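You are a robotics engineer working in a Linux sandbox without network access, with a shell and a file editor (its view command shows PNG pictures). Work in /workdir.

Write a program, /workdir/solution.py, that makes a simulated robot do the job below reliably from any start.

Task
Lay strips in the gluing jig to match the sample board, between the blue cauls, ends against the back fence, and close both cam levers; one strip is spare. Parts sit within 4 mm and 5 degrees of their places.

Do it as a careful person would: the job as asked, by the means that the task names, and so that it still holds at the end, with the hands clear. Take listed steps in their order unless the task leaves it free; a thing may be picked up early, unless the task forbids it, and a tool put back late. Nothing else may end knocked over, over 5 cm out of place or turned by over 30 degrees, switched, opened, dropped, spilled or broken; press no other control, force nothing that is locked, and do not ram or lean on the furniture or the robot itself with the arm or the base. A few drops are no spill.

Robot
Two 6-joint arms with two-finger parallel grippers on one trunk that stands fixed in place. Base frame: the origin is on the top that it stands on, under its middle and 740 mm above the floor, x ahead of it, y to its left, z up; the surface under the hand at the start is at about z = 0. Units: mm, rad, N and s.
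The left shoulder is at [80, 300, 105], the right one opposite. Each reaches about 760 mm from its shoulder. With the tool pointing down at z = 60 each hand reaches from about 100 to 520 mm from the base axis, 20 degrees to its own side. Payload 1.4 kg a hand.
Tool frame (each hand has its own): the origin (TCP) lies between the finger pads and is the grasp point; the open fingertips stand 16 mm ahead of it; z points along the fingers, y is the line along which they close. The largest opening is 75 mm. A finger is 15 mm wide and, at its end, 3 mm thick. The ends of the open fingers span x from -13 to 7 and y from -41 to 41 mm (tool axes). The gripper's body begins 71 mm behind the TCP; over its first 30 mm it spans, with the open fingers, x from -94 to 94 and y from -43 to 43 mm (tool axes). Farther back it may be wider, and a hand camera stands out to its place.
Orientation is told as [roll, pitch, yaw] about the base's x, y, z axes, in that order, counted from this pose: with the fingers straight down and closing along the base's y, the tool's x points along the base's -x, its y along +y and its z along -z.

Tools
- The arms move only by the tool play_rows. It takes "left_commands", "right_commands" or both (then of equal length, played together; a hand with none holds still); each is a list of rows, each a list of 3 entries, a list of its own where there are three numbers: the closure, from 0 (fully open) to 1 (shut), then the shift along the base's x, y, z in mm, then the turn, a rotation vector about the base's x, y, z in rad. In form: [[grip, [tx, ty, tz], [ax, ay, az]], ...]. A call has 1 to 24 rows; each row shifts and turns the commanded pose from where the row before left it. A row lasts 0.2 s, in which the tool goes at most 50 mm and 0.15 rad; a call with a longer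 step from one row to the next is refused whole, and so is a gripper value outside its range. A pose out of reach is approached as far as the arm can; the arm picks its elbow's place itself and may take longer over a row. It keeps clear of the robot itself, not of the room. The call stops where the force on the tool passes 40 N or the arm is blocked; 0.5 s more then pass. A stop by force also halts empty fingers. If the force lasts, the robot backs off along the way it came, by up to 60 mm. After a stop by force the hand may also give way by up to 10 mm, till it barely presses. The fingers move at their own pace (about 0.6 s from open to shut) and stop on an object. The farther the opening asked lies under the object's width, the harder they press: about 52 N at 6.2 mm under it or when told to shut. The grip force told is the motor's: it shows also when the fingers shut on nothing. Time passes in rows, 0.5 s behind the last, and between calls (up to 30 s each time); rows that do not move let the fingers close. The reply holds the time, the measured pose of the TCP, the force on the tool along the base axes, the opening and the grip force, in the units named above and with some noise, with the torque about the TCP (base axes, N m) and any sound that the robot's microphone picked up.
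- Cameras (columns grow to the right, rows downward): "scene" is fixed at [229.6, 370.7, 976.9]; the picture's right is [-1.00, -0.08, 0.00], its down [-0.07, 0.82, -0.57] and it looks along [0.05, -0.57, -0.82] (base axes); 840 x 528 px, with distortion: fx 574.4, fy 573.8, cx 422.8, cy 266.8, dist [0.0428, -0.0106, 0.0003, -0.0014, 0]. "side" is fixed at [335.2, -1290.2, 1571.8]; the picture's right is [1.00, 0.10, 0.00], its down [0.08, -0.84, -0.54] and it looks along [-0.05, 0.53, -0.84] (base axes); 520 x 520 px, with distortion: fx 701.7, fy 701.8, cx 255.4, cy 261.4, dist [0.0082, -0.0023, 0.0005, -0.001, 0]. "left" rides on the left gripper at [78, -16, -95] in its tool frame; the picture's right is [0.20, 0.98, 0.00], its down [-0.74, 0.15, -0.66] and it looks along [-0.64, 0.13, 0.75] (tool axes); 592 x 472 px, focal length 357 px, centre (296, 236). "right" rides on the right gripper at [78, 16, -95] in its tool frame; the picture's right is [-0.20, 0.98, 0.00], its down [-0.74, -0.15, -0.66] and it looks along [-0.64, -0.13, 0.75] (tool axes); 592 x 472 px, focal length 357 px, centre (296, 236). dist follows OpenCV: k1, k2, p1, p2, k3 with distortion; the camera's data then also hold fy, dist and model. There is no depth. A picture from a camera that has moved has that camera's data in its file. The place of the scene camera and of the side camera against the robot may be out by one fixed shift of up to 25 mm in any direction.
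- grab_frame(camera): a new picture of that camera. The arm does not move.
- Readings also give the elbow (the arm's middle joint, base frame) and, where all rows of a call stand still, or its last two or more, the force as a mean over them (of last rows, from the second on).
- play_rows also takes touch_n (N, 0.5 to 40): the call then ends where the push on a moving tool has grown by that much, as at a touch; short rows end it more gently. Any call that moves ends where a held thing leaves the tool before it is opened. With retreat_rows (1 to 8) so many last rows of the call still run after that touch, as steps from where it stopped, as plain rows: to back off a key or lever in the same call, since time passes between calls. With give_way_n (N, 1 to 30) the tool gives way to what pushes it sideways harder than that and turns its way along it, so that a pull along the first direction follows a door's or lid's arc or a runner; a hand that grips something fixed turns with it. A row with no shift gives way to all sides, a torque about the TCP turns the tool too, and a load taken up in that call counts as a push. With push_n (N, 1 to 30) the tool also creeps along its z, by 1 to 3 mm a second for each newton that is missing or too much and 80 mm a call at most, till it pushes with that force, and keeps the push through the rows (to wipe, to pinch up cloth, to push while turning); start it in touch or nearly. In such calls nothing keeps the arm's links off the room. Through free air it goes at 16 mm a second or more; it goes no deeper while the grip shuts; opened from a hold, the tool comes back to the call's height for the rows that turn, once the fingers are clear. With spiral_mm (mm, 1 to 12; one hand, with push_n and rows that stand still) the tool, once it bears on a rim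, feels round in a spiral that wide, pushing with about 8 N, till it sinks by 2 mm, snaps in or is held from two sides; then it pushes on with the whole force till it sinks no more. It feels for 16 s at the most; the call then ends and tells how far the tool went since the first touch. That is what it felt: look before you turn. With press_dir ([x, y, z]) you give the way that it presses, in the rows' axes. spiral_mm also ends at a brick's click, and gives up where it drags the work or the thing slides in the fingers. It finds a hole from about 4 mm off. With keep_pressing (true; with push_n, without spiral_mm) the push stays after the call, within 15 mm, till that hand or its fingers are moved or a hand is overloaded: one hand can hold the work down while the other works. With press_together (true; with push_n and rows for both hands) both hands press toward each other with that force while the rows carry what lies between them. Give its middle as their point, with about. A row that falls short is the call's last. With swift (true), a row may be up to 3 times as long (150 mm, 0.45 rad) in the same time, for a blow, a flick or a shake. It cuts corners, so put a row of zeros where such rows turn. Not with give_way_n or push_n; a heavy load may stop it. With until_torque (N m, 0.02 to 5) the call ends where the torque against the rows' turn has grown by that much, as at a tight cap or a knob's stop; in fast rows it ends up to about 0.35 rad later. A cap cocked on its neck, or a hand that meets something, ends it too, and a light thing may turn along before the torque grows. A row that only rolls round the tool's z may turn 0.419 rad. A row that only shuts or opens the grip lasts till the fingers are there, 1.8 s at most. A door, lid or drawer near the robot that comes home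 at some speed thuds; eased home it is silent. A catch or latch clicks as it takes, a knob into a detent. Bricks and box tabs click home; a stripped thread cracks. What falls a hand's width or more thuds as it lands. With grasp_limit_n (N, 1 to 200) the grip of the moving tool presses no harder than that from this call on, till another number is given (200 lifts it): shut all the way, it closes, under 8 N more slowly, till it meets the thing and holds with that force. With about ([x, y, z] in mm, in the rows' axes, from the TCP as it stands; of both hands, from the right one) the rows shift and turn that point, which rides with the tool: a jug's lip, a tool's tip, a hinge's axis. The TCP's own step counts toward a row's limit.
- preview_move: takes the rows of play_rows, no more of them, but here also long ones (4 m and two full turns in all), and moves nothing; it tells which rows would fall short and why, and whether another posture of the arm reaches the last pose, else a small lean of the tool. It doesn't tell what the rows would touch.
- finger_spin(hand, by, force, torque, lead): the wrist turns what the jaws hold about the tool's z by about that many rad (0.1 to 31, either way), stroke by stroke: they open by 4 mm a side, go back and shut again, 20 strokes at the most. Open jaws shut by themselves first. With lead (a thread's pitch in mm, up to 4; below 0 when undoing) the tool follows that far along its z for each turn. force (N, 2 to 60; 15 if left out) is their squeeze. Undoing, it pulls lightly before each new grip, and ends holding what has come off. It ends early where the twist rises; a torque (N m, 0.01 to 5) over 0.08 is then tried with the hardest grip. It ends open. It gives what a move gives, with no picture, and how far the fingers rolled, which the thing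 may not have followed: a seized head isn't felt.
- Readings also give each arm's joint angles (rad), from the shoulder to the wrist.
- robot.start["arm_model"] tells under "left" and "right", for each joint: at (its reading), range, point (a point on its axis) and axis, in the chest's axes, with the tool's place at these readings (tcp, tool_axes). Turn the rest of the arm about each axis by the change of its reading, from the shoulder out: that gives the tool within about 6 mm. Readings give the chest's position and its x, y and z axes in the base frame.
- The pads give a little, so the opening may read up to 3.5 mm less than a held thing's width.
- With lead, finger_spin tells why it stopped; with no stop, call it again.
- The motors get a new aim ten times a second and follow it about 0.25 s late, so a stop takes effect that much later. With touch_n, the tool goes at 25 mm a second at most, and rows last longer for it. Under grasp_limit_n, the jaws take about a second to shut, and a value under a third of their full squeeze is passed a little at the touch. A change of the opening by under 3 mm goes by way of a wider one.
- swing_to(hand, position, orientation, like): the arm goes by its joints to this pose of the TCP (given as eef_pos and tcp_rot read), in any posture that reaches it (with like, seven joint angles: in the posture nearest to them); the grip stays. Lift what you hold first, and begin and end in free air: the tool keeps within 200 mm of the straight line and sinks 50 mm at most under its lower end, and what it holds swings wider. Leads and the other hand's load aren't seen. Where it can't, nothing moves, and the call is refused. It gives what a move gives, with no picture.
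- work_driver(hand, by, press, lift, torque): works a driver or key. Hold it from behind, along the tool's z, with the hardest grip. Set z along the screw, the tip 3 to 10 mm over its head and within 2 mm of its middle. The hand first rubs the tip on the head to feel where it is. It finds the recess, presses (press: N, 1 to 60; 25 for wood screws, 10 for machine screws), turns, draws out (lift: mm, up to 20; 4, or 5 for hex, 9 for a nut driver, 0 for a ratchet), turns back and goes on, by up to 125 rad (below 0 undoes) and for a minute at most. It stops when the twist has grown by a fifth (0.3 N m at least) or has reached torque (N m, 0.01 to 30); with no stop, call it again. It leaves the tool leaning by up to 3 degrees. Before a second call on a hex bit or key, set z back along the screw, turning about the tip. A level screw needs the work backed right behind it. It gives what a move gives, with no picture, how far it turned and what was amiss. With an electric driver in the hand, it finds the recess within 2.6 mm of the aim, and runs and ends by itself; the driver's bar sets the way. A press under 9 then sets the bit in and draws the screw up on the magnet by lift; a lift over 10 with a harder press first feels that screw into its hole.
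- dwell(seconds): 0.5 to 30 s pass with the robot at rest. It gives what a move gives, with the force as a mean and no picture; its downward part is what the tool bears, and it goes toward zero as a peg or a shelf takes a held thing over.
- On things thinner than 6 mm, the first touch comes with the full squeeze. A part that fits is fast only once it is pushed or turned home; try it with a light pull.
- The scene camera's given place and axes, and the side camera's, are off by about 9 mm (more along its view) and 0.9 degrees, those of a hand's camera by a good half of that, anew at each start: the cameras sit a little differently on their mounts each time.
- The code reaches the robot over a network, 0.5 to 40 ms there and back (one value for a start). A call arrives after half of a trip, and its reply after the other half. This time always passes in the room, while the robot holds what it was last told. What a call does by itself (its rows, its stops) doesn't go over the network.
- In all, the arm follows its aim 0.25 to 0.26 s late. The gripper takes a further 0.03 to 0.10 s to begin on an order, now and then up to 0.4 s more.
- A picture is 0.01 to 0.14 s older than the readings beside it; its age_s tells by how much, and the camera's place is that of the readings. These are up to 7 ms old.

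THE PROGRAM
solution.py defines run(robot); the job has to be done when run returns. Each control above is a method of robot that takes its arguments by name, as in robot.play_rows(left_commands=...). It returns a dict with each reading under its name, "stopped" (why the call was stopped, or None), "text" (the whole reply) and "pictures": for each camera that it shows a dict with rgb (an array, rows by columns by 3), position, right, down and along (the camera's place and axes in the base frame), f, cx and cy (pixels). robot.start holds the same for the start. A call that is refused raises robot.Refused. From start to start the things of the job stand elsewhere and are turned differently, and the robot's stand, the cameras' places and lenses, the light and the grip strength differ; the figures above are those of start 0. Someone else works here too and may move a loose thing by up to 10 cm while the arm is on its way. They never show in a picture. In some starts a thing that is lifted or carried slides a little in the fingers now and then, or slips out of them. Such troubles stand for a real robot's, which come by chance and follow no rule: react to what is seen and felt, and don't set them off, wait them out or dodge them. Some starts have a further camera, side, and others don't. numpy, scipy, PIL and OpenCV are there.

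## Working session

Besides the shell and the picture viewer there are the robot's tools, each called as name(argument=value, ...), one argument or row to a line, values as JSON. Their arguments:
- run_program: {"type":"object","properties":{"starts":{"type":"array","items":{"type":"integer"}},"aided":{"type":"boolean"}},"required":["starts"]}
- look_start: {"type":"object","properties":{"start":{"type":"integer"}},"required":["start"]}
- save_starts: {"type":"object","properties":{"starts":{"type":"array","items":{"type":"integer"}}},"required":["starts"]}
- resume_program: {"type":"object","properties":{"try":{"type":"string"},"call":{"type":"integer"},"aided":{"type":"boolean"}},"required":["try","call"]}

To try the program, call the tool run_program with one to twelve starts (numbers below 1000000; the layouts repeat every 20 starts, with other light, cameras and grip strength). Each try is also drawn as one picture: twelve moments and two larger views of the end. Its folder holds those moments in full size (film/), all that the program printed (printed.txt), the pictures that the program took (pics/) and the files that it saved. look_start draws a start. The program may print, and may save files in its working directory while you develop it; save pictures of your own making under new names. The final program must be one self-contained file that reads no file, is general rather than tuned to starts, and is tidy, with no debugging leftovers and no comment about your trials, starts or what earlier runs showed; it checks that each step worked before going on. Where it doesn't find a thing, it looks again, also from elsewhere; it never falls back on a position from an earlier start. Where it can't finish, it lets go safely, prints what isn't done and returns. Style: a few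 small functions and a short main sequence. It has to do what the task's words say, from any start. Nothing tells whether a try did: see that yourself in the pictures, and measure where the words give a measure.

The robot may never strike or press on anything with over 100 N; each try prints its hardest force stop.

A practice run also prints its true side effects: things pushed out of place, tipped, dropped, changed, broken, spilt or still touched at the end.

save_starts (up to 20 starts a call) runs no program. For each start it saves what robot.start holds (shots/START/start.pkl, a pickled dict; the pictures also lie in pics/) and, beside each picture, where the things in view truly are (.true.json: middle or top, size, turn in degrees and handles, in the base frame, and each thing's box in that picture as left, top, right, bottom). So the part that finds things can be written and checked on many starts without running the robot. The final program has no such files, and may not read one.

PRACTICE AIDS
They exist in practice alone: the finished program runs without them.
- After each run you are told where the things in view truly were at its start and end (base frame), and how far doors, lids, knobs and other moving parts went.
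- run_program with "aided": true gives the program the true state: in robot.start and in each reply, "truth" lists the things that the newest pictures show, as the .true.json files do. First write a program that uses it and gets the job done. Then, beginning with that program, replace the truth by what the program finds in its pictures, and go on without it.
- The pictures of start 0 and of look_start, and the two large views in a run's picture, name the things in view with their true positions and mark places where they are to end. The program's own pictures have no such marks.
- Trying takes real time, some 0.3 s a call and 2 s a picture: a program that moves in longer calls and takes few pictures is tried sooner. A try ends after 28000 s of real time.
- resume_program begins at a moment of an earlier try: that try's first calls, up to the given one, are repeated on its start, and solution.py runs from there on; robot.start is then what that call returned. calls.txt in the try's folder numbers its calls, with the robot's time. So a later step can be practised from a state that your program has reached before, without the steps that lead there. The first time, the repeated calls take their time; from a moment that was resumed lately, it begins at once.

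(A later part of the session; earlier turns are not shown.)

```bash
cd /workdir/dev; cat arm.py bench.py
```

```text
# ---------------------------------------------------------------- the arms

JOINTS = [0, 1, 3, 4, 5, 6]
LEADS = np.array([[-.3, -.95, -.8, -.65, -.45, -.65], [.3, .85, .5, .5, .45, .65]]) * DEG  # against joint friction
SLACK = np.array([.08, .08, .08, .15, .15, .3]) * DEG  # joint errors too small to correct
DOWN = frame([0, 0, 0], np.diag([-1., 1, -1]))
LOCAL_ERROR = np.r_[[1.] * 3, [.3 * DEG] * 3]  # what joint offsets and a shift don't explain
FINGERTIP = 13.5
SHORTFALL = r"short by (\d+\.?\d*) mm and (\d+\.?\d*) rad"


class Setback(Exception):
    """A step didn't work out."""


def hand_pose(place, yaw=0.0, lean=0.0, roll=0.0):
    """The tool pointing down, then leaning forward and rolled to the left, seen along its heading."""
    return frame(place, turn([0, 0, yaw]) @ turn([roll, 0, 0]) @ turn([0, -lean, 0])) @ DOWN


def shifted(pose, x=0, y=0, z=0):
    return frame([x, y, z]) @ pose


def between(one, two):
    """The twist that takes one pose to another."""
    step = inv(one) @ two
    return np.r_[step[:3, 3], turn_of(step)]


class Arm:
    """One arm, with a running estimate of how its true pose differs from its readings."""

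    def __init__(self, robot, side):
        model = robot.start["arm_model"][side]
        chest = frame(robot.start["chest position"], np.transpose(robot.start["chest axes"]))
        self.robot, self.side, self.reply = robot, side, robot.start
        self.zero, self.limits, points, axes = (np.array(model[key])[JOINTS] for key in ("at", "range", "point", "axis"))
        self.points, self.axes = carry(chest, points), axes @ chest[:3, :3].T / norm(axes, axis=1)[:, None]
        self.tip = chest @ frame(model["tcp"], Rotation.from_matrix(np.transpose(model["tool_axes"])).as_matrix())
        self.base = self.points[0] * [1, 1, 0]
        s = 1 if side == "right" else -1
        mount = [[-.203 * s, .979, 0], [-.738, -.153 * s, -.657], [-.643, -.133 * s, .754]]
        self.tool = Body("tool", [], np.eye(4))
        self.camera = Body("camera", [], frame([77.5, 16.4 * s, -95], Rotation.from_matrix(np.transpose(mount)).as_matrix()),
                           self.tool).loosen((4, 4, 4), (.5, .5, .5))
        self.error = np.zeros(15)  # joint offsets, a shift, and a local twist of the tool
        self.doubt = np.diag(np.r_[np.array([1, 1, 1, 2, 2, 2]) * DEG, 15, 15, 15, LOCAL_ERROR] ** 2)
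        self.aim, self.opening, self.held = self.joints(), 75, None
        self.tucked = self.solve(hand_pose(self.base + [250, 0, 165], 0, 10 * DEG))[0]
        self.seen_at = self.tucked
        slope = self.slope(self.solve(hand_pose(self.base + [300, 0, 100]))[0])[:3]
        gain = self.doubt @ slope.T @ inv(slope @ self.doubt @ slope.T + 36 * np.eye(3))
        self.doubt -= gain @ slope @ self.doubt
        self.tool.pose = self.pose()

    def read(self, name):
        return np.array(self.reply[f"{self.side}_{name}"])

    def joints(self):
        return self.read("joint angles")[JOINTS]

    def chain(self, joints):
        """The tool's pose at these joint angles, and each joint's axis and a point on it."""
        pose, lines = np.eye(4), []
        for axis, point, angle in zip(self.axes, self.points, joints - self.zero):
            lines.append((pose[:3, :3] @ axis, carry(pose, point)))
            axes = turn(axis * angle)
            pose = pose @ frame(point - axes @ point, axes)
        return pose @ self.tip, np.array(lines)

    def pose(self, joints=None, error=None):
        """Where the tool truly is at these readings."""
        joints, error = self.joints() if joints is None else joints, self.error if error is None else error
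        return frame(error[6:9]) @ self.chain(joints + error[:6])[0] @ twist(error[9:])

    def slope(self, joints):
        """How the tool's pose changes with each of the errors."""
        pose = self.pose(joints)
        return np.array([between(pose, self.pose(joints, self.error + step)) for step in 1e-4 * np.eye(15)]).T / 1e-4

    def solve(self, pose):
        """The readings that bring the tool nearest to a pose, and whether they reach it."""
        goal = frame(-self.error[6:9]) @ pose @ inv(twist(self.error[9:]))
        x, y = goal[:2, 3] - self.base[:2]
        joints = np.array([np.arctan2(y, x) * self.axes[0, 2], .3, 1.3, 1.3, np.pi / 2, 0])
        low, high = (self.limits + [2.5 * DEG, -2.5 * DEG]).T
        low[2] = 26 * DEG
        for _ in range(30):
            now, lines = self.chain(joints + self.error[:6])
            miss = np.r_[goal[:3, 3] - now[:3, 3], 150 * turn_of(goal @ inv(now))]
            slope = np.c_[np.cross(lines[:, 0], now[:3, 3] - lines[:, 1]), 150 * lines[:, 0]]
            pull = slope @ miss
            slope[((joints <= low) & (pull < 0)) | ((joints >= high) & (pull > 0))] = 0
            step = np.linalg.solve(slope @ slope.T + (50 + 20 * norm(miss)) * np.eye(6), slope @ miss)
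            joints = np.clip(joints + step / max(1, 2 * abs(step).max()), low, high)
            if abs(step).max() < 2e-4:
                break
        return joints, norm(miss) < 1

    def expect(self):
        """Let what is known of the local error fade with the way gone since the last picture."""
        keep = np.r_[np.ones(9), np.full(6, np.exp(-norm(self.joints() - self.seen_at) / .8))]
        self.error, self.seen_at = self.error * keep, self.joints()
        self.doubt = self.doubt * np.outer(keep, keep) + np.diag((1 - keep ** 2) * np.r_[np.zeros(9), LOCAL_ERROR] ** 2)
        self.doubt[9:, 9:] += np.diag(LOCAL_ERROR ** 2) / 10
        self.place_tool()

    def place_tool(self):
        """Put the tool's body where the readings say, with the doubt that goes with them."""
        slope = self.slope(self.joints())
        self.tool.pose, self.tool.doubt = self.pose(), slope @ self.doubt @ slope.T

    def learn(self):
        """Take over what a picture has told of the tool's body."""
        slope = self.slope(self.joints())
        before = slope @ self.doubt @ slope.T
        gain = self.doubt @ slope.T @ inv(before)
        for _ in range(2):
            self.error = self.error + gain @ between(self.pose(), self.tool.pose)
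        self.doubt = self.doubt - gain @ (before - self.tool.doubt) @ gain.T

    def sync(self):
        """Make the present pose the commanded one."""
        self.aim = self.joints()
        try:
            self.reply = self.robot.swing_to(hand=self.side, position=list(self.read("eef_pos")),
                                             orientation=list(self.read("tcp_rot")))
        except self.robot.Refused:
            pass
        self.tool.pose = self.pose()

    def play(self, aims, **options):
        """Send the joint aims, one for each row."""
        poses = [self.chain(aim)[0] for aim in [self.aim, *aims]]
        rows = []
        for one, two in zip(poses, poses[1:]):
            shift, spin = two[:3, 3] - one[:3, 3], turn_of(two @ inv(one))
            count = int(max(norm(shift) / 49, norm(spin) / .148)) + 1
            rows += [[1 - self.opening / 75, list(shift / count), list(spin / count)]] * count
        self.aim = aims[-1]
        for i in range(0, len(rows), 24):
            try:
                self.reply = self.robot.play_rows(**{f"{self.side}_commands": rows[i:i + 24]}, **options)
            except self.robot.Refused as refusal:
                self.sync()
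                raise Setback(f"the {self.side} arm: {refusal}")
            short = [float(mm) + 30 * float(rad) for mm, rad in re.findall(SHORTFALL, self.reply["text"])]
            trouble = self.reply["stopped"] or (max(short, default=0) > 4 and "a pose is out of reach")
            if trouble or (short and len(rows) <= 24):
                self.sync()
            if trouble:
                raise Setback(f"the {self.side} arm: {trouble}")
        self.tool.pose = self.pose()

    def follow(self, path, step=35):
        """Go through joint readings, at most so many mm a row, leading each joint by its friction."""
        path = np.array([self.joints(), *path])
        path = np.vstack([np.linspace(a, b, 6, endpoint=False) for a, b in zip(path, path[1:])] + [path[-1]])
        places, change = np.array([self.chain(joints)[0][:3, 3] for joints in path]), np.diff(path, axis=0)
        elbow_pace = .07 * np.maximum(path[1:, 2] - 10 * DEG, 8 * DEG)  # a nearly straight elbow strays if hurried
        legs = np.max([norm(np.diff(places, axis=0), axis=1) / step, norm(change, axis=1) * 240 / step,
                       abs(change[:, 2]) / elbow_pace], 0)
        count = int(legs.sum() * 1.2) + 1
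        share = np.arange(1, count + 1) / count
        times = (share - np.sin(2 * np.pi * share) / 30) * legs.sum()
        goals = np.array([np.interp(times, np.r_[0, legs.cumsum()], joint) for joint in path.T]).T
        lead, start, aims = np.clip(self.aim - path[0], *(2.2 * LEADS)), path[0], []
        for goal in goals:
            lead = np.where(goal > start + SLACK, np.maximum(lead, LEADS[1]), lead)
            lead = np.where(goal < start - SLACK, np.minimum(lead, LEADS[0]), lead)
            start = np.where(abs(goal - start) > SLACK, goal, start)
            aims.append(np.clip(start + lead, *self.limits.T))
        self.play(aims + aims[-1:] * (3 if path[-1, 2] < 45 * DEG else 1))

    def move(self, pose, within=None, step=20):
        """Go straight to a pose, and correct till the tool is within so many mm of it."""
        start = self.pose()
        change = between(start, pose)
        count = int(norm(change[:3]) / 20) + 1
        path = [self.solve(start @ twist(change * k / count))[0] for k in range(1, count + 1)]
        self.follow(path, step)
        for _ in range(4 if within else 0):
            if norm(between(self.pose(), self.pose(path[-1])) * [1, 1, 1, 50, 50, 50]) > within:
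                self.follow(path[-1:], step)

    def shove(self, shift):
        """Move the aim on by a shift, so that the soft arm presses that way; give how far the tool went."""
        start = self.pose()
        change = self.solve(frame(shift) @ start)[0] - self.solve(start)[0]
        self.play([np.clip(self.aim + change * share, *self.limits.T) for share in (.33, .67, 1, 1)])
        return (self.pose()[:3, 3] - start[:3, 3]) @ shift / norm(shift)

    def grip(self, opening, **options):
        """Set the fingers and give the width that they come to."""
        self.opening = float(np.clip(opening, 0, 75))
        self.play([self.aim] * 4, **options)
        return float(self.read("width"))


# ---------------------------------------------------------------- the bench as the robot knows it

def skin(shapes):
    return np.vstack([shape.edges[::6, :3] for shape in shapes] + [shape.corners for shape in shapes])


HAND = [box(DARK, (-94, 12), (-45, 45), (-101, -71)), box(DARK, (12, 98), (-36, 36), (-115, -75)),
        box(DARK, (-75, 30), (-45, 45), (-240, -101))]
HAND_SKIN = np.vstack([shape.edges[::12, :3] for shape in HAND] + [shape.corners for shape in HAND])


def hand_points(opening, held=None):
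    """Points all over the gripper and what it holds, in the tool's frame."""
    shapes = make_fingers(None, opening).shapes
    fingers = [Shape(DARK, np.r_[tip.corners + [0, 0, 2.5], root.corners]) for tip, root in (shapes[:2], shapes[2:])]
    return np.vstack([HAND_SKIN, skin(fingers)] + ([carry(held.pose, skin(held.shapes))] if held else []))


class Bench:
    """The arms, the jig, the sample and the parts, each as it was last seen."""

    def __init__(self, robot):
        self.robot, self.arms = robot, [Arm(robot, side) for side in ("left", "right")]
        self.jig, self.levers, self.sample, self.parts = None, [], [], []
        self.lost, self.not_found, self.searches = [], [], 0
        self.fixed_cameras = [name for name in ("scene", "side") if name in robot.start["pictures"]]
        self.cameras, self.calibrated, self.working = {}, set(), None
        posts = [drum(DARK, *arm.base[:2], 52, (0, 200)) for arm in self.arms] + [drum(DARK, 0, 0, 58, (0, 400))]
        self.posts = Body("robot", posts, np.eye(4))

    def bodies(self):
        return ([self.jig] if self.jig else []) + self.levers + self.sample + self.parts

    def other(self, arm):
        return self.arms[arm is self.arms[0]]

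    def obstacles(self, arm, but, table):
        """All that an arm could run into, but for one part, with the table's top at some level."""
        other = self.other(arm)
        hand = Body("hand", HAND + make_fingers(None, other.read("width")).shapes, other.pose())
        table = Body("table", [box(TABLE, (-900, 900), (-1500, 1500), (-999, table))], np.eye(4))
        hands = [] if self.working is other else [hand]  # a working hand is parked before this arm moves
        return Solids([body for body in [self.posts, table] + hands + self.bodies() if body is not but])

    def strain(self, arm, poses):
        """How awkward the worst of these poses is for an arm; endless if out of reach or too near the robot."""
        worst = 0
        for pose in poses:
            if Solids([self.posts]).clearance(carry(pose, HAND_SKIN)) < 25:
                return np.inf
            joints, reached = arm.solve(pose)
            if not reached:
                return np.inf
            worst = max(worst, max(0, 45 - joints[2] / DEG) ** 2 / 20 + max(0, abs(joints[5]) / DEG - 90) / 15)
        return worst

    def easiest(self, arm, options):
        """Of several lists of poses, the one that an arm reaches best; earlier ones are preferred."""
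        return options[np.argmin([self.strain(arm, poses) + k / 4 for k, poses in enumerate(options)])]

    # ------------------------------------------------------------ looking

    def hand_view(self, arm):
        picture = self.robot.grab_frame(camera=arm.side)["pictures"][arm.side]
        arm.expect()
        view = View(dict(picture, rgb=picture["rgb"][:405]), arm.camera)
        view.fingers = make_fingers(arm.tool, arm.read("width"))
        view.classify(self.bodies() + [view.fingers])
        view.allow_glare(self.bodies())
        return view

    def fixed_view(self, name):
        picture = self.robot.grab_frame(camera=name)["pictures"][name]
        axes = Rotation.from_matrix(np.transpose([picture[key] for key in ("right", "down", "along")])).as_matrix()
        view = View(picture, self.cameras.get(name) or Body(name, [], frame(picture["position"], axes)))
        view.classify(self.bodies())
        return view

    def calibrate(self, arm):
        """Find the hand camera's place on the gripper from where it sees the fingers."""
        for opening in (35, 75):
            arm.grip(opening)
            view = self.hand_view(arm)
            view.odds[DARK] = np.clip((-.25 - view.tone[..., 2]) / .3, 0, 1) * (abs(view.tone[..., 0] - .1) < .25)
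            view.odds[TABLE] = 1 - view.odds[DARK]
            fit(view, [view.fingers], [arm.camera])
        self.calibrated.add(arm)

    def align(self, arm, view, movers, subject):
        """Fit the hand and the movers to a picture, looking farther afield for the subject."""
        bodies, before = self.bodies() + [view.fingers], {body: (body.pose, body.doubt) for body in movers}

        def fit_anew():
            arm.place_tool()
            for body in before:
                body.pose, body.doubt = before[body]
            return fit(view, bodies, [arm.tool, *movers])

        outline = fit_anew()
        count, share = outline.support(self.jig)
        if count > 100 and share < .45:
            arm.doubt[9:, 9:] += np.diag(6 * LOCAL_ERROR) ** 2
            outline = fit_anew()
        if subject and relocate(view, bodies, subject):
            before[subject] = subject.pose, subject.doubt
            outline = fit_anew()
        if outline.support(*self.bodies())[1] > .4:
            arm.learn()
        arm.place_tool()
        return outline

    def look(self, arm, at=None, also=(), search=False):
        """Take a picture with the hand; correct the hand and the things in it, and note parts that are gone."""
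        view = self.hand_view(arm)
        bodies = self.bodies() + [view.fingers]
        shown = {part: cover(view, bodies, part, [])[1] for part in self.parts if not part.seated}
        movers = [*also, *(part.unsettle(1) for part in shown if shown[part] > .1 or part is at)]
        view.outline = self.align(arm, view, movers, at)

        def missing(body):
            count, share = view.outline.support(body)
            return count > 25 and share < .35

        for lever in filter(missing, self.levers):
            read_lever(view, bodies, lever)
        gone = [part for part in shown if shown[part] > .35 and part.parent is None and missing(part)
                and norm((part.pose - view.camera.world())[:3, 3]) < 380]
        self.parts = [part for part in self.parts if part not in gone]
        if at in gone:
            self.lose(at)
        if gone or search:
            self.add(find_parts(view, self.bodies() + [view.fingers]))
        view.camera, view.fingers = view.camera.frozen(), view.fingers.frozen()
        return view

    def lose(self, part):
        """Strike a part off the list, and note where to look for it."""
        self.parts = [other for other in self.parts if other is not part]
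        self.lost.append(Part(part.name, flat(*part.world()[:2, 3], heading(part.world()), 15)))

    def add(self, parts):
        """List parts; each may be one that was lost nearby."""
        for part in parts:
            self.parts.append(part)
            same = [lost for lost in self.lost if may_be(part, lost, 130)]
            self.lost = [lost for lost in self.lost if lost not in same[:1]]

    def survey(self, name):
        """Take a picture with a fixed camera, and bring the list of parts up to date."""
        view = self.fixed_view(name)
        if name not in self.cameras:
            seen = find_jig(view)
            if seen is None:
                return None
            view.camera.pose = self.jig.pose @ inv(seen[0].pose) @ view.camera.pose
            self.cameras[name] = view.camera.loosen((10, 10, 10), (.5, .5, .5))
            view.classify(self.bodies())
        fit(view, self.bodies(), [view.camera])
        view.allow_glare(self.bodies())
        self.parts = [part for part in self.parts
                      if part.seated or part.parent or cover(view, self.bodies(), part, [TABLE])[0] < .6]
        self.add([part.unsettle(4) for part in find_parts(view, self.bodies())])
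        return view

    # ------------------------------------------------------------ moving

    def travel(self, arm, pose, margin=22):
        """Go to a pose on the shortest way that keeps clear, drawing the arm in where needed."""
        points = np.r_[hand_points(arm.opening, arm.held), hand_points(arm.read("width"))]
        obstacles, ends = self.obstacles(arm, arm.held, 30), (arm.joints(), arm.solve(pose)[0])
        drawn = [[q + share * (arm.tucked - q) * [0, 1, 1, 1, 1, 0] for share in (0, .25, .5, .75, 1)] for q in ends]
        ways = [np.array([ends[0], one, two, ends[1]]) for one, two in product(*drawn)]
        ways.sort(key=lambda way: norm(np.diff(way, axis=0), axis=1).sum())

        @cache
        def room_at(*joints):
            return obstacles.clearance(carry(arm.pose(np.array(joints)), points))

        def spare(way):
            steps = np.vstack([np.linspace(a, b, int(norm(b - a) / .07) + 1, endpoint=False)
                               for a, b in zip(way, way[1:])])
            return min(room_at(*q) - min(margin, *(room_at(*end) - 3 + 40 * norm(q - end) for end in ends))
                       for q in steps)

        way = next((way for way in ways if spare(way) >= 0), None)
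        arm.follow((max(ways, key=spare) if way is None else way)[1:])

    def park(self, arm, bearing=35, out=200):
        """Raise a hand so many degrees to the arm's own side and so far out."""
        outward = flat(*arm.base[:2], bearing * DEG * np.sign(arm.base[1]))
        self.travel(arm, outward @ hand_pose([out, 0, 175], 0, 7 * DEG))

    def use(self, arm):
        """Get the other arm out of the way and this one ready."""
        if self.working is not arm:
            self.park(self.other(arm))
            self.working = arm
        if arm not in self.calibrated:
            self.park(arm, -55, 300)
            self.calibrate(arm)
            self.look(arm)
```

```bash
cd /workdir/dev; sed -n 1,300p skills.py
```

```text
# ---------------------------------------------------------------- looking for parts

class Unfinished(Exception):
    """The job can't be brought to its end."""


def look_over(bench, arm, pose, **options):
    """Look at a place from well above, facing either way along its x."""
    bench.use(arm)
    arm.opening = 75
    obstacles, points = bench.obstacles(arm, None, 30), hand_points(75)
    views = [pose @ flat(0, 0, yaw) @ hand_pose([0, 0, 0], lean=lean * DEG) @ frame([64, 0, -height])
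             for height in (125, 200) for lean in (-12, 5, 22) for yaw in (0, np.pi)]
    clear = [[view] for view in views if obstacles.clearance(carry(view, points)) > 15]
    if not clear:
        raise Setback("there is no room to look from")
    bench.travel(arm, *bench.easiest(arm, clear))
    return bench.look(arm, **options)


def arm_for(bench, pose):
    """The main arm if a place is within its reach, else the nearer one."""
    return min(bench.arms, key=lambda arm: max(norm(pose[:3, 3] - arm.base), 560))


def hunt(bench, lost):
    """Look for a part round its last place, from more and more sides; true once pictures agree on how it lies."""
    arm, views, guesses = arm_for(bench, lost.pose), [], []
    for along, yaw in ((0, 90), (0, 0), (0, 45), (90, 90), (-90, 90), (0, 135)):
        middle = guesses[0] if guesses else lost.pose @ flat(along, 0)
        views.append(look_over(bench, arm, middle @ flat(0, 0, yaw * DEG)))
        places = guess_places(views[-1], bench.bodies() + [views[-1].fingers], [lost.name], (0, BED + 2, 34))
        guesses += [pose for _, pose in places if norm((pose - lost.pose)[:2, 3]) < 200][:3]
        if guesses:
            part, seen = find_stray(views[-3:], bench.bodies(), lost.name, guesses)
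            guesses = [flat(*part.pose[:2, 3], heading(part.pose), 20)] if seen else []
            if seen > 1:
                part.measured = part.on_side or part.askew
                bench.add([part])
                return True
    return False


def surveys(bench):
    """Pictures of the fixed cameras, with the main arm swung to one side and then to the other."""
    bench.use(bench.arms[0])
    for bearing in (-60, 50):
        bench.park(bench.arms[0], bearing)
        yield from filter(None, map(bench.survey, bench.fixed_cameras))


def look_around(bench, slot):
    """Look for the part that a slot needs, step by step from more places."""
    yield
    views = []
    for view in surveys(bench):
        yield views.append(view)
    for part in [part for part in bench.parts if part.colour == slot.colour and not part.measured]:
        view = look_over(bench, arm_for(bench, part.pose), part.pose, at=part.unsettle(2.5))
        yield identify(view, bench.bodies() + [view.fingers], part)
    for view in views:
        for _, pose in guess_places(view, bench.bodies(), [slot.name], [0])[:3]:
            yield look_over(bench, arm_for(bench, pose), pose @ flat(0, 0, 90 * DEG), search=True)
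    yield hunt(bench, slot)
    for arm, out, bearing in product(bench.arms, (220, 450), range(-70, 81, 30)):
        pose = flat(*arm.base[:2], bearing * DEG) @ flat(out, 0)
        if arm is arm_for(bench, pose):
            yield look_over(bench, arm, pose @ flat(0, 0, 90 * DEG * (out < 300)), search=True)


# ---------------------------------------------------------------- taking parts up and putting them down

def backed(pose, mm):
    return pose @ frame([0, 0, -mm])


GRASPS = sorted((abs(back) / 25 + abs(lean - 3) / 8 + abs(roll) / 3 + flip / 3, flip, back, lean * DEG, roll * DEG)
                for flip in (0, np.pi) for back in range(-80, 81, 20)
                for lean in (-18, -10, 0, 10, 18, 26) for roll in range(-30, 31, 10))


def plan_grasp(bench, arm, part, goal):
    """The cost of the easiest grasp that reaches a part, keeps clear and can bring it to the goal, and that grasp."""
    obstacles, best = bench.obstacles(arm, part, -5), (np.inf, None)
    hands = {extra: hand_points(part.width + extra) for extra in (28, 20, 15, 11)}
    for cost, flip, back, lean, roll in GRASPS:
        tips = max(part.height - 16, 4) if part.height > 30 or part.askew else max(part.height - 18, 4)
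        tips = max(tips, 3 + (part.width / 2 + 10) * abs(np.sin(roll)))
        if cost >= best[0] or tips + part.width / 2 * abs(np.sin(roll)) > part.height - 4:
            continue
        grip = hand_pose([-back, 0, tips - part.height / 2 + FINGERTIP], 0, lean, roll)
        pose = part.pose @ flat(0, 0, flip) @ grip
        if norm(backed(pose, 140)[:2, 3] - arm.base[:2]) > 560:
            continue
        room, extra = max((min(extra / 2, obstacles.clearance(carry(pose, hands[extra])) + 2), extra) for extra in hands)
        cost += max(0, 9 - room) ** 2 / 8
        if room > 1 and cost < best[0]:
            ends = [] if goal is None else [goal @ flat(-12, 0) @ hand_pose(grip[:3, 3], 0, lean)]
            cost += bench.strain(arm, [pose, backed(pose, 45), *ends])
            best = min(best, (cost, (flip, grip, part.width + extra)), key=lambda plan: plan[0])
    return best


def approach(bench, arm, part, goal):
    """Bring the open fingers over a part, looking at it till it is where they expect it; give the grasp's pose."""
    for back, height in ((40, 85), (0, 42), (0, 42), (0, 42)):
        grasp = plan_grasp(bench, arm, part, goal)[1]
        if grasp is None:
            raise Setback(f"no grasp reaches the {part.name}")
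        flip, grip, opening = grasp
        part.turn_frame([0, 0, flip])
        planned, arm.opening = part.pose, 75 if back else opening
        bench.travel(arm, planned @ grip @ frame([back, 0, -height]))
        view = bench.look(arm, at=part.unsettle(2.5), search=bool(back))
        filled = cover(view, view.outline.bodies, part, [part.colour])[0]
        if part in bench.parts and (view.outline.support(part)[1] < .35 or filled < .2):
            bench.lose(part)
        if part not in bench.parts:
            raise Setback(f"the {part.name} isn't where it was")
        if back:
            name = part.name
            identify(view, view.outline.bodies, part)
            if part.name != name:
                raise Setback(f"what seemed a {name} is a {part.name}")
        if not back and norm(between(planned, part.pose) * [.5, 1, 1, 20, 100, 100]) < 6:
            break
    return part.pose @ grip


def grasp(bench, arm, part, goal):
    """Close the fingers on a part, and check by their width that it is what it seemed."""
    pose = approach(bench, arm, part, goal)
    arm.move(backed(pose, 28), within=2)
    arm.move(pose, within=2.5)
    opening, slant = arm.opening, abs(pose[:3, 2] @ part.pose[:3, 1])
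    if slant > .25 and part.height < 30:  # slanting fingers must sink as they close, or the upper one passes over
        arm.move(frame(-14 * slant * part.pose[:3, 2]) @ pose)
        arm.grip(min(part.width + 14, opening - 3))
    width, part.measured = arm.grip(0) + .7, True
    if abs(width - part.width) > 2 and abs(width - part.height) < 2:
        part.on_side ^= True
        part.rename(part.name)
    if abs(width - part.width) > 2:
        arm.grip(opening + 4)
        alike = [name for name, kind in KINDS.items() if kind[0] == part.colour and abs(kind[1] - width) < 2]
        if alike:
            part.rename(*alike)
        else:
            bench.lose(part)
        raise Setback(f"what the fingers closed on is {width:.0f} mm wide")
    local = inv(arm.pose()) @ part.pose
    along = local[:3, 0] * [1, 0, 1] / norm(local[[0, 2], 0])
    part.pose = frame(local[:3, 3] * [1, 0, 1], np.transpose([along, [0, 1, 0], np.cross(along, [0, 1, 0])]))
    part.doubt = np.diag([0, 0, 9, 0, 1e-3, 0]) * part.askew
    part.parent, part.askew, arm.held = arm.tool, False, part


def check_hold(bench, arm):
    """See how the held part sits in the fingers."""
    if arm.read("width") < arm.held.width - 4:
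        raise Setback(f"the {arm.held.name} has slipped out")
    bench.look(arm, at=arm.held.loosen((3, .4, 1.5), (.7, 2, .4)))


def pick(bench, arm, part, goal):
    bench.use(arm)
    grasp(bench, arm, part, goal)
    arm.move(shifted(backed(arm.pose(), 20), z=35))
    check_hold(bench, arm)


def lower(bench, arm, goal):
    """Bring the held part to just above a goal, checking twice how it sits in the fingers."""
    part = arm.held
    bench.travel(arm, shifted(goal, z=50) @ inv(part.pose))
    check_hold(bench, arm)
    arm.move(shifted(goal, z=42) @ inv(part.pose), within=3)
    arm.move(shifted(goal, z=5) @ inv(part.pose), within=2)
    check_hold(bench, arm)


def let_go(arm, level):
    """Open just enough to leave the held part where it stands, and draw the fingers out."""
    part, arm.held = arm.held, None
    part.lay_level(level)
    arm.grip(part.width + 7)
    arm.move(shifted(arm.pose(), z=48))


def free_spots(bench, part):
    """Free places on the table that both arms reach, the best first."""
    obstacles, spots = Solids([body for body in [bench.posts] + bench.bodies() if body is not part]), []
    for x, y, yaw in product(range(200, 481, 20), range(-280, 281, 20), range(0, 360, 15)):
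        spot = flat(x, y, yaw * DEG, part.height / 2)
        away = [norm(spot[:3, 3] - arm.base) for arm in bench.arms]
        if 180 < min(away) and max(away) < 520:
            room = obstacles.clearance(carry(spot, AXIS * 1.1)) - part.width / 2
            spots += [(sum(np.maximum(away, 380)) / 30 - min(room, 35) / 3, len(spots), spot)] * int(room > 10)
    return [spot for *_, spot in sorted(spots)]


def set_aside(bench, arm):
    """Put the held part down on the table, where the main arm can take it up."""
    part, main = arm.held, bench.arms[0]
    bench.use(arm)
    bench.survey(bench.fixed_cameras[0])
    obstacles, points = bench.obstacles(arm, part, -9), hand_points(part.width + 7)
    for spot in free_spots(bench, part):
        pose = spot @ inv(part.pose)
        if obstacles.clearance(carry(pose, points)) > 4 and bench.strain(arm, [pose]) < 2 \
                and plan_grasp(bench, main, Part(part.name, spot), None)[0] < 9:
            lower(bench, arm, spot)
            arm.move(shifted(spot, z=-4) @ inv(part.pose), step=10)
            arm.sync()
            part.relays += 1
            return let_go(arm, 0)
    raise Unfinished(f"there is no free place for the {part.name}")


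def hand_over(bench, giver, goal):
    """Pass a part that lay on its side to the other hand, which takes it by its proper sides."""
    part, taker = giver.held, bench.other(giver)
    way = np.sign(taker.base[1])
    if taker not in bench.calibrated:
        bench.use(taker)
    bench.use(giver)
    meetings = [[frame([x, 0, 165], turn([way * 45 * DEG, 0, 0])) @ inv(part.pose)] for x in (330, 290, 370)]
    bench.travel(giver, *bench.easiest(giver, meetings))
    check_hold(bench, giver)
    upright = Part(part.name, part.world(), on_side=True, askew=True).unsettle(4)
    upright.turn_frame([-way * 90 * DEG, 0, 0])
    bench.parts[bench.parts.index(part)], bench.working = upright, None
    try:
        grasp(bench, taker, upright, goal)
    except Setback:
        bench.parts = [other for other in bench.parts if other is not upright] + [part]
        taker.move(backed(taker.pose(), 50))
        raise
    giver.held = None
    giver.grip(part.width + 25)
    giver.move(backed(giver.pose(), 60))
    bench.use(taker)
    check_hold(bench, taker)


def fingertips(pose, place, lean=0.0, roll=0.0):
    """The tool's pose that puts the shut fingertips at a place in some frame."""
    return backed(pose @ hand_pose(place, 0, lean * DEG, roll * DEG), FINGERTIP)


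def drag(bench, arm, part, shift):
    """Press the shut fingers on a part's top and drag it by a shift."""
    yaws = heading(part.pose), heading(part.pose) + np.pi, np.arctan2(*(part.pose[:3, 3] - arm.base)[1::-1])
    tips = [[fingertips(frame(carry(part.pose, [along, 0, part.height / 2]), turn([0, 0, yaw])), [lean / 8, 0, 0], lean)]
            for along in (0, 70, -70) for lean in (0, -10, -20, 15, 30, 45) for yaw in yaws]
    tip, = bench.easiest(arm, tips)
    if bench.strain(arm, [tip]) == np.inf:
        raise Unfinished(f"the {part.name} is out of reach")
    bench.use(arm)
    arm.opening, before = 0, part.pose
    bench.travel(arm, shifted(tip, z=35))
    bench.look(arm, also=[part.unsettle(1)] if part.seated else [])
    tip = shifted(tip, *(part.pose - before)[:3, 3])
    arm.move(shifted(tip, z=7), within=2)
    arm.move(shifted(tip, z=-5))
    gone = 0
    for _ in range(int(norm(shift) / 8) + 10):
        if gone < norm(shift):
            gone += arm.shove(8 * shift / norm(shift))
    arm.sync()
    arm.move(shifted(arm.pose(), z=45))


def work_free(bench, part):
    """Drag a part that no grasp reaches toward where there is most room."""
    arm = arm_for(bench, part.pose)
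    obstacles = Solids([body for body in [bench.posts] + bench.bodies() if body is not part])
    shifts = [carry(flat(0, 0, heading(part.pose) + k * 45 * DEG), [50, 0, 0]) for k in range(8)]
    axis = carry(part.pose, AXIS * 1.1 + [0, 0, 2])

    def merit(shift):
        room = [min(obstacles.clearance(axis + shift * share), part.width / 2 + 14) for share in (.3, .6, 1)]
        return sum(room) - max(400, norm(part.pose[:3, 3] + shift - arm.base)) / 3

    shift = max(shifts, key=merit)
    drag(bench, arm, part, shift)
    part.pose = frame(shift) @ part.pose
    bench.lose(part)


def candidates(bench, slot, laid):
    """The free parts of a slot's kind; if some lie astray, those alone."""
    parts = [part for part in bench.parts if part.name == slot.name and part not in laid
             and not any(may_be(part, lost, 30) for lost in bench.not_found)]
    return [part for part in parts if part.askew or part.pose[2, 3] > part.height / 2 + 5] or parts


def plan_fetch(bench, slot, parts):
```

```bash
cd /workdir/dev; sed -n 301,600p skills.py
```

```text
    """The cost, arm, part and goal of the handiest way to fetch one of these parts."""
    main, helper = bench.arms
    best = np.inf, None, parts[0], None
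    for direct, part in product((True, False), parts):
        arm, detour = main if direct != part.on_side else helper, 0 if direct else 9 + 30 * part.relays
        goal = slot.pose if direct and arm is main else None
        if detour < best[0]:
            best = min(best, (plan_grasp(bench, arm, part, goal)[0] + detour, arm, part, goal), key=lambda plan: plan[0])
    return best


def fetch(bench, slot, laid):
    """Take up a part of the kind that a slot needs, or drag one to where it can be taken."""
    for _ in look_around(bench, slot):
        parts = candidates(bench, slot, laid)
        if parts:
            cost, arm, part, goal = plan_fetch(bench, slot, parts)
            part.seated = False
            return pick(bench, arm, part, goal) if cost < np.inf else work_free(bench, part)
    bench.not_found, bench.searches = [], bench.searches + 1
    if bench.searches > 2:
        raise Unfinished(f"no {slot.name} was found")


# ---------------------------------------------------------------- filling the jig

def make_slots(jig, names):
    """Where each part is to lie, from the side fence on, and how wide a gap the fingers need beside it."""
    slots, y, beside = [], SIDE_FENCE, 28
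    for name in ["caul", *names, "caul"]:
        _, width, height = KINDS[name]
        slots.append(Part(name, jig.pose @ flat(BACK_FENCE - LENGTH / 2, y - width / 2, 0, BED + height / 2)))
        slots[-1].gap = 10 if height > beside + 14 else 13 + (beside - height + 18) / 4
        y, beside = y - width, height
    return slots


def offset(part, slot):
    """How far a part lies from a slot: along it, across it, and in degrees."""
    local = inv(slot.pose) @ part.world()
    return np.array([*local[:2, 3], (heading(local) / DEG + 90) % 180 - 90])


def laid_parts(bench, slots):
    """The parts that lie in or just beside their slots, from the side fence on."""
    laid = []
    for slot in slots:
        fitting = [part for part in bench.parts if part.name == slot.name and part not in laid
                   and not (part.parent or part.askew or part.on_side) and abs((part.pose - slot.pose)[2, 3]) < 4
                   and np.all(abs(offset(part, slot) + [12, 15, 0]) < [26, 21, 10])]
        if not fitting:
            break
        laid.append(max(fitting, key=lambda part: offset(part, slot)[1]))
    return laid


def lay(bench, arm, slot):
    """Lower the held part beside its slot, slide it against the back fence and let go."""
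    part = arm.held
    bench.use(arm)
    lower(bench, arm, slot.pose @ flat(-12, -slot.gap))
    arm.move(slot.pose @ flat(4, -slot.gap) @ inv(part.pose), step=8)
    if (part.world() - slot.pose)[2, 3] > 11:
        raise Setback(f"the {part.name} doesn't come down on the jig's bed")
    gone = np.inf
    for _ in range(6):
        last, gone = gone, arm.shove(5 * slot.pose[:3, 0])
        if last + gone < 3.5 and offset(part, slot)[0] > -4:
            break
    let_go(arm, BED)
    part.pose = slot.pose @ flat(0, offset(part, slot)[1])
    arm.grip(0)
    bench.look(arm, at=part)


def push_sideways(bench, arm, part, slot):
    """Push a laid part against its neighbour with the tips of the shut fingers."""
    short, side, skew = offset(part, slot)
    roll, wide = 15 * (part.width < part.height), part.width / 2 + 3
    way = [(side - 9, part.height + 14), (side - 9, part.height + 8), (side - 8, 5), (2, 5), (-6, 6), (-9, 60)]
    poses = bench.easiest(arm, [[fingertips(slot.pose, [min(short, 0) - 5, y - wide, z - part.height / 2], lean, roll)
                                 for y, z in way] for lean in (0, -10, -20)])
    arm.opening = 0
    bench.travel(arm, poses[0])
    arm.move(poses[1], within=2.5)
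    arm.move(poses[2], within=2.5)
    arm.move(poses[3], step=8)
    arm.shove(5 * slot.pose[:3, 1])
    arm.move(poses[4])
    arm.move(poses[5])


def inspect(bench, arm, part, slot):
    """Look across the jig at a part that should now sit in its slot, so that the ends of all show well."""
    part.pose, part.doubt, part.seated, arm.opening = slot.pose, np.zeros((6, 6)), False, 0
    others = [other.loosen((2, 0, 0)) for other in bench.parts if other.seated]
    views = [[slot.pose @ flat(0, 0, yaw * DEG) @ hand_pose([-25, 0, 85])] for yaw in (90, -90)]
    bench.travel(arm, *bench.easiest(arm, views))
    bench.look(arm, at=part.unsettle(2), also=others)
    part.seated = abs(offset(part, slot)[1]) < 4 and abs(offset(part, slot)[2]) < 2


def seat_step(bench, arm, laid, slots):
    """Push or drag one laid part that isn't home yet; true if there is none."""
    ends = [offset(part, slot)[0] for part, slot in zip(laid, slots)]
    for part, slot, end in zip(laid, slots, ends):
        part.seated |= part is not laid[-1]
        if part.seated:
            part.pose = slot.pose @ flat(min(end, 2), 0)
        short = np.clip(np.median(ends), -2, 1) - end
        if part.nudges < 6 and (short > 2.7 or not part.seated):
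            part.nudges += 1
            bench.use(arm)
            if part.seated:
                drag(bench, arm, part, (short + 25) * slot.pose[:3, 0])
            else:
                push_sideways(bench, arm, part, slot)
            inspect(bench, arm, part, slot)
            return False
    return True


def fill_step(bench, slots):
    """Do the next thing that filling the jig needs; true once all slots are right."""
    main, laid = bench.arms[0], laid_parts(bench, slots)
    holder = next((arm for arm in bench.arms if arm.held), None)
    if holder:
        slot = slots[len(laid)]
        if holder.held.on_side:
            hand_over(bench, holder, None if holder is main else slot.pose)
        elif holder is main and holder.held.name == slot.name:
            lay(bench, main, slot)
        else:
            set_aside(bench, holder)
    elif bench.lost:
        lost = bench.lost.pop()
        if not hunt(bench, lost):
            bench.not_found.append(lost)
    elif seat_step(bench, main, laid, slots):
        if len(laid) == len(slots):
            return True
        knocked = [lever for lever in bench.levers if lever_angle(lever) < LEVER_OPEN - 20 * DEG]
        if knocked:
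            swing_step(bench, knocked[0], LEVER_OPEN)
        else:
            fetch(bench, slots[len(laid)], laid)
    return False


# ---------------------------------------------------------------- the levers

def lever_angle(lever):
    return (heading(lever.pose) + 1.5 * np.pi) % (2 * np.pi) - 1.5 * np.pi


def swing_step(bench, lever, goal):
    """Swing a lever to an angle by its handle; true once it is seen there."""
    arm, pivot = bench.arms[0], bench.jig.pose @ frame(lever.pose[:3, 3])
    view = look_over(bench, arm, pivot @ flat(-25, -25, 0, 50))
    seen, angle = read_lever(view, view.outline.bodies, lever), lever_angle(lever)
    if seen and abs(angle - goal) < 5 * DEG:
        return True
    angles = np.linspace(angle, goal + 9 * DEG * np.sign(goal - (LEVER_OPEN + LEVER_SHUT) / 2), 9)
    arc = bench.easiest(arm, [[pivot @ flat(0, 0, at) @ hand_pose([LEVER_LENGTH, 0, 76], yaw * DEG) for at in angles]
                              for yaw in (130, 100, 160, 70, 40)])
    arm.opening = 45
    bench.travel(arm, shifted(arc[0], z=45))
    bench.look(arm, also=[lever.loosen(degrees=(0, 0, 2))])
    arm.move(shifted(arc[0], z=26), within=3)
    arm.move(arc[0], within=3)
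    if arm.grip(0) > 12:
        lever.pose = flat(*lever.pose[:2, 3], goal)
        arm.follow([arm.solve(pose)[0] for pose in arc[1:]], step=8)
        arm.sync()
    arm.grip(45)
    arm.move(shifted(arm.pose(), z=45))
    return False


# ---------------------------------------------------------------- the job

def recover(bench):
    """After a setback, note a part that slipped, let go of what isn't to be carried, and lift the hands."""
    for arm in bench.arms:
        if arm.held and arm.grip(0) < arm.held.width - 4:
            bench.lose(arm.held)
            arm.held = None
        elif not arm.held and arm.opening == 0 and arm.read("width") > 8:
            arm.grip(arm.read("width") + 20)
        if arm.pose()[2, 3] < 90:
            arm.move(backed(arm.pose(), 50))


def keep_at(bench, step, what, tries):
    """Repeat a step till it says that nothing is left to do."""
    troubled = False
    for _ in range(tries):
        try:
            if troubled:
                recover(bench)
            troubled = False
            if step():
                return
        except Setback as trouble:
            print("setback:", trouble)
            troubled = True
    raise Unfinished(what)


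def set_up(bench):
    """Find the jig, make the arm nearer to it the main one, and tie that arm's camera to the jig."""
    for arm in bench.arms:
        arm.sync()
    seen = next(filter(None, (find_jig(bench.fixed_view(name)) for name in bench.fixed_cameras)), None)
    if seen is None:
        raise Unfinished("the jig wasn't found")
    jig, *levers = make_jig(flat(*seen[0].pose[:2, 3], heading(seen[0].pose)))
    bench.jig, bench.levers, bench.sample = jig, levers, make_sample(jig)
    bench.arms.sort(key=lambda arm: norm(carry(jig.pose, [52, 130, 0]) - arm.base))
    main, helper = bench.arms
    bench.park(helper)
    bench.working = main
    bench.travel(main, jig.pose @ hand_pose([10, 130, 130], lean=5 * DEG))
    bench.calibrate(main)
    bench.look(main, also=[jig.loosen((16, 16, 0), (0, 0, 1))])


def sample_views(bench):
    yield from list(surveys(bench))
    for y in (161, 100, 220):
        bench.travel(bench.arms[0], bench.jig.pose @ hand_pose([190, y, 250], lean=35 * DEG))
        yield bench.look(bench.arms[0])


def study_sample(bench):
    """The strips of the sample board, read from as many places as it takes to be sure."""
    votes = Counter()
    for view in sample_views(bench):
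        margin, names = read_sample(view, bench.sample[1])
        votes[tuple(names)] += margin
        if 2 * max(votes.values()) - sum(votes.values()) > 60:
            break
    return max(votes, key=votes.get)


def withdraw(bench):
    """Put down what a hand still holds, and draw both hands clear; true once they are."""
    for arm in bench.arms:
        if arm.held:
            set_aside(bench, arm)
        bench.park(arm)
    return True


def run(robot):
    bench = Bench(robot)
    try:
        set_up(bench)
        slots = make_slots(bench.jig, study_sample(bench))
        keep_at(bench, lambda: fill_step(bench, slots), "the jig isn't filled", 130)
        for lever in bench.levers:
            keep_at(bench, lambda: swing_step(bench, lever, LEVER_SHUT), "a lever isn't shut", 5)
        print("done")
    except (Unfinished, Setback) as reason:
        print("not done:", reason)
    try:
        keep_at(bench, lambda: withdraw(bench), "the hands aren't clear", 3)
    except Unfinished as reason:
        print("not done:", reason)
```

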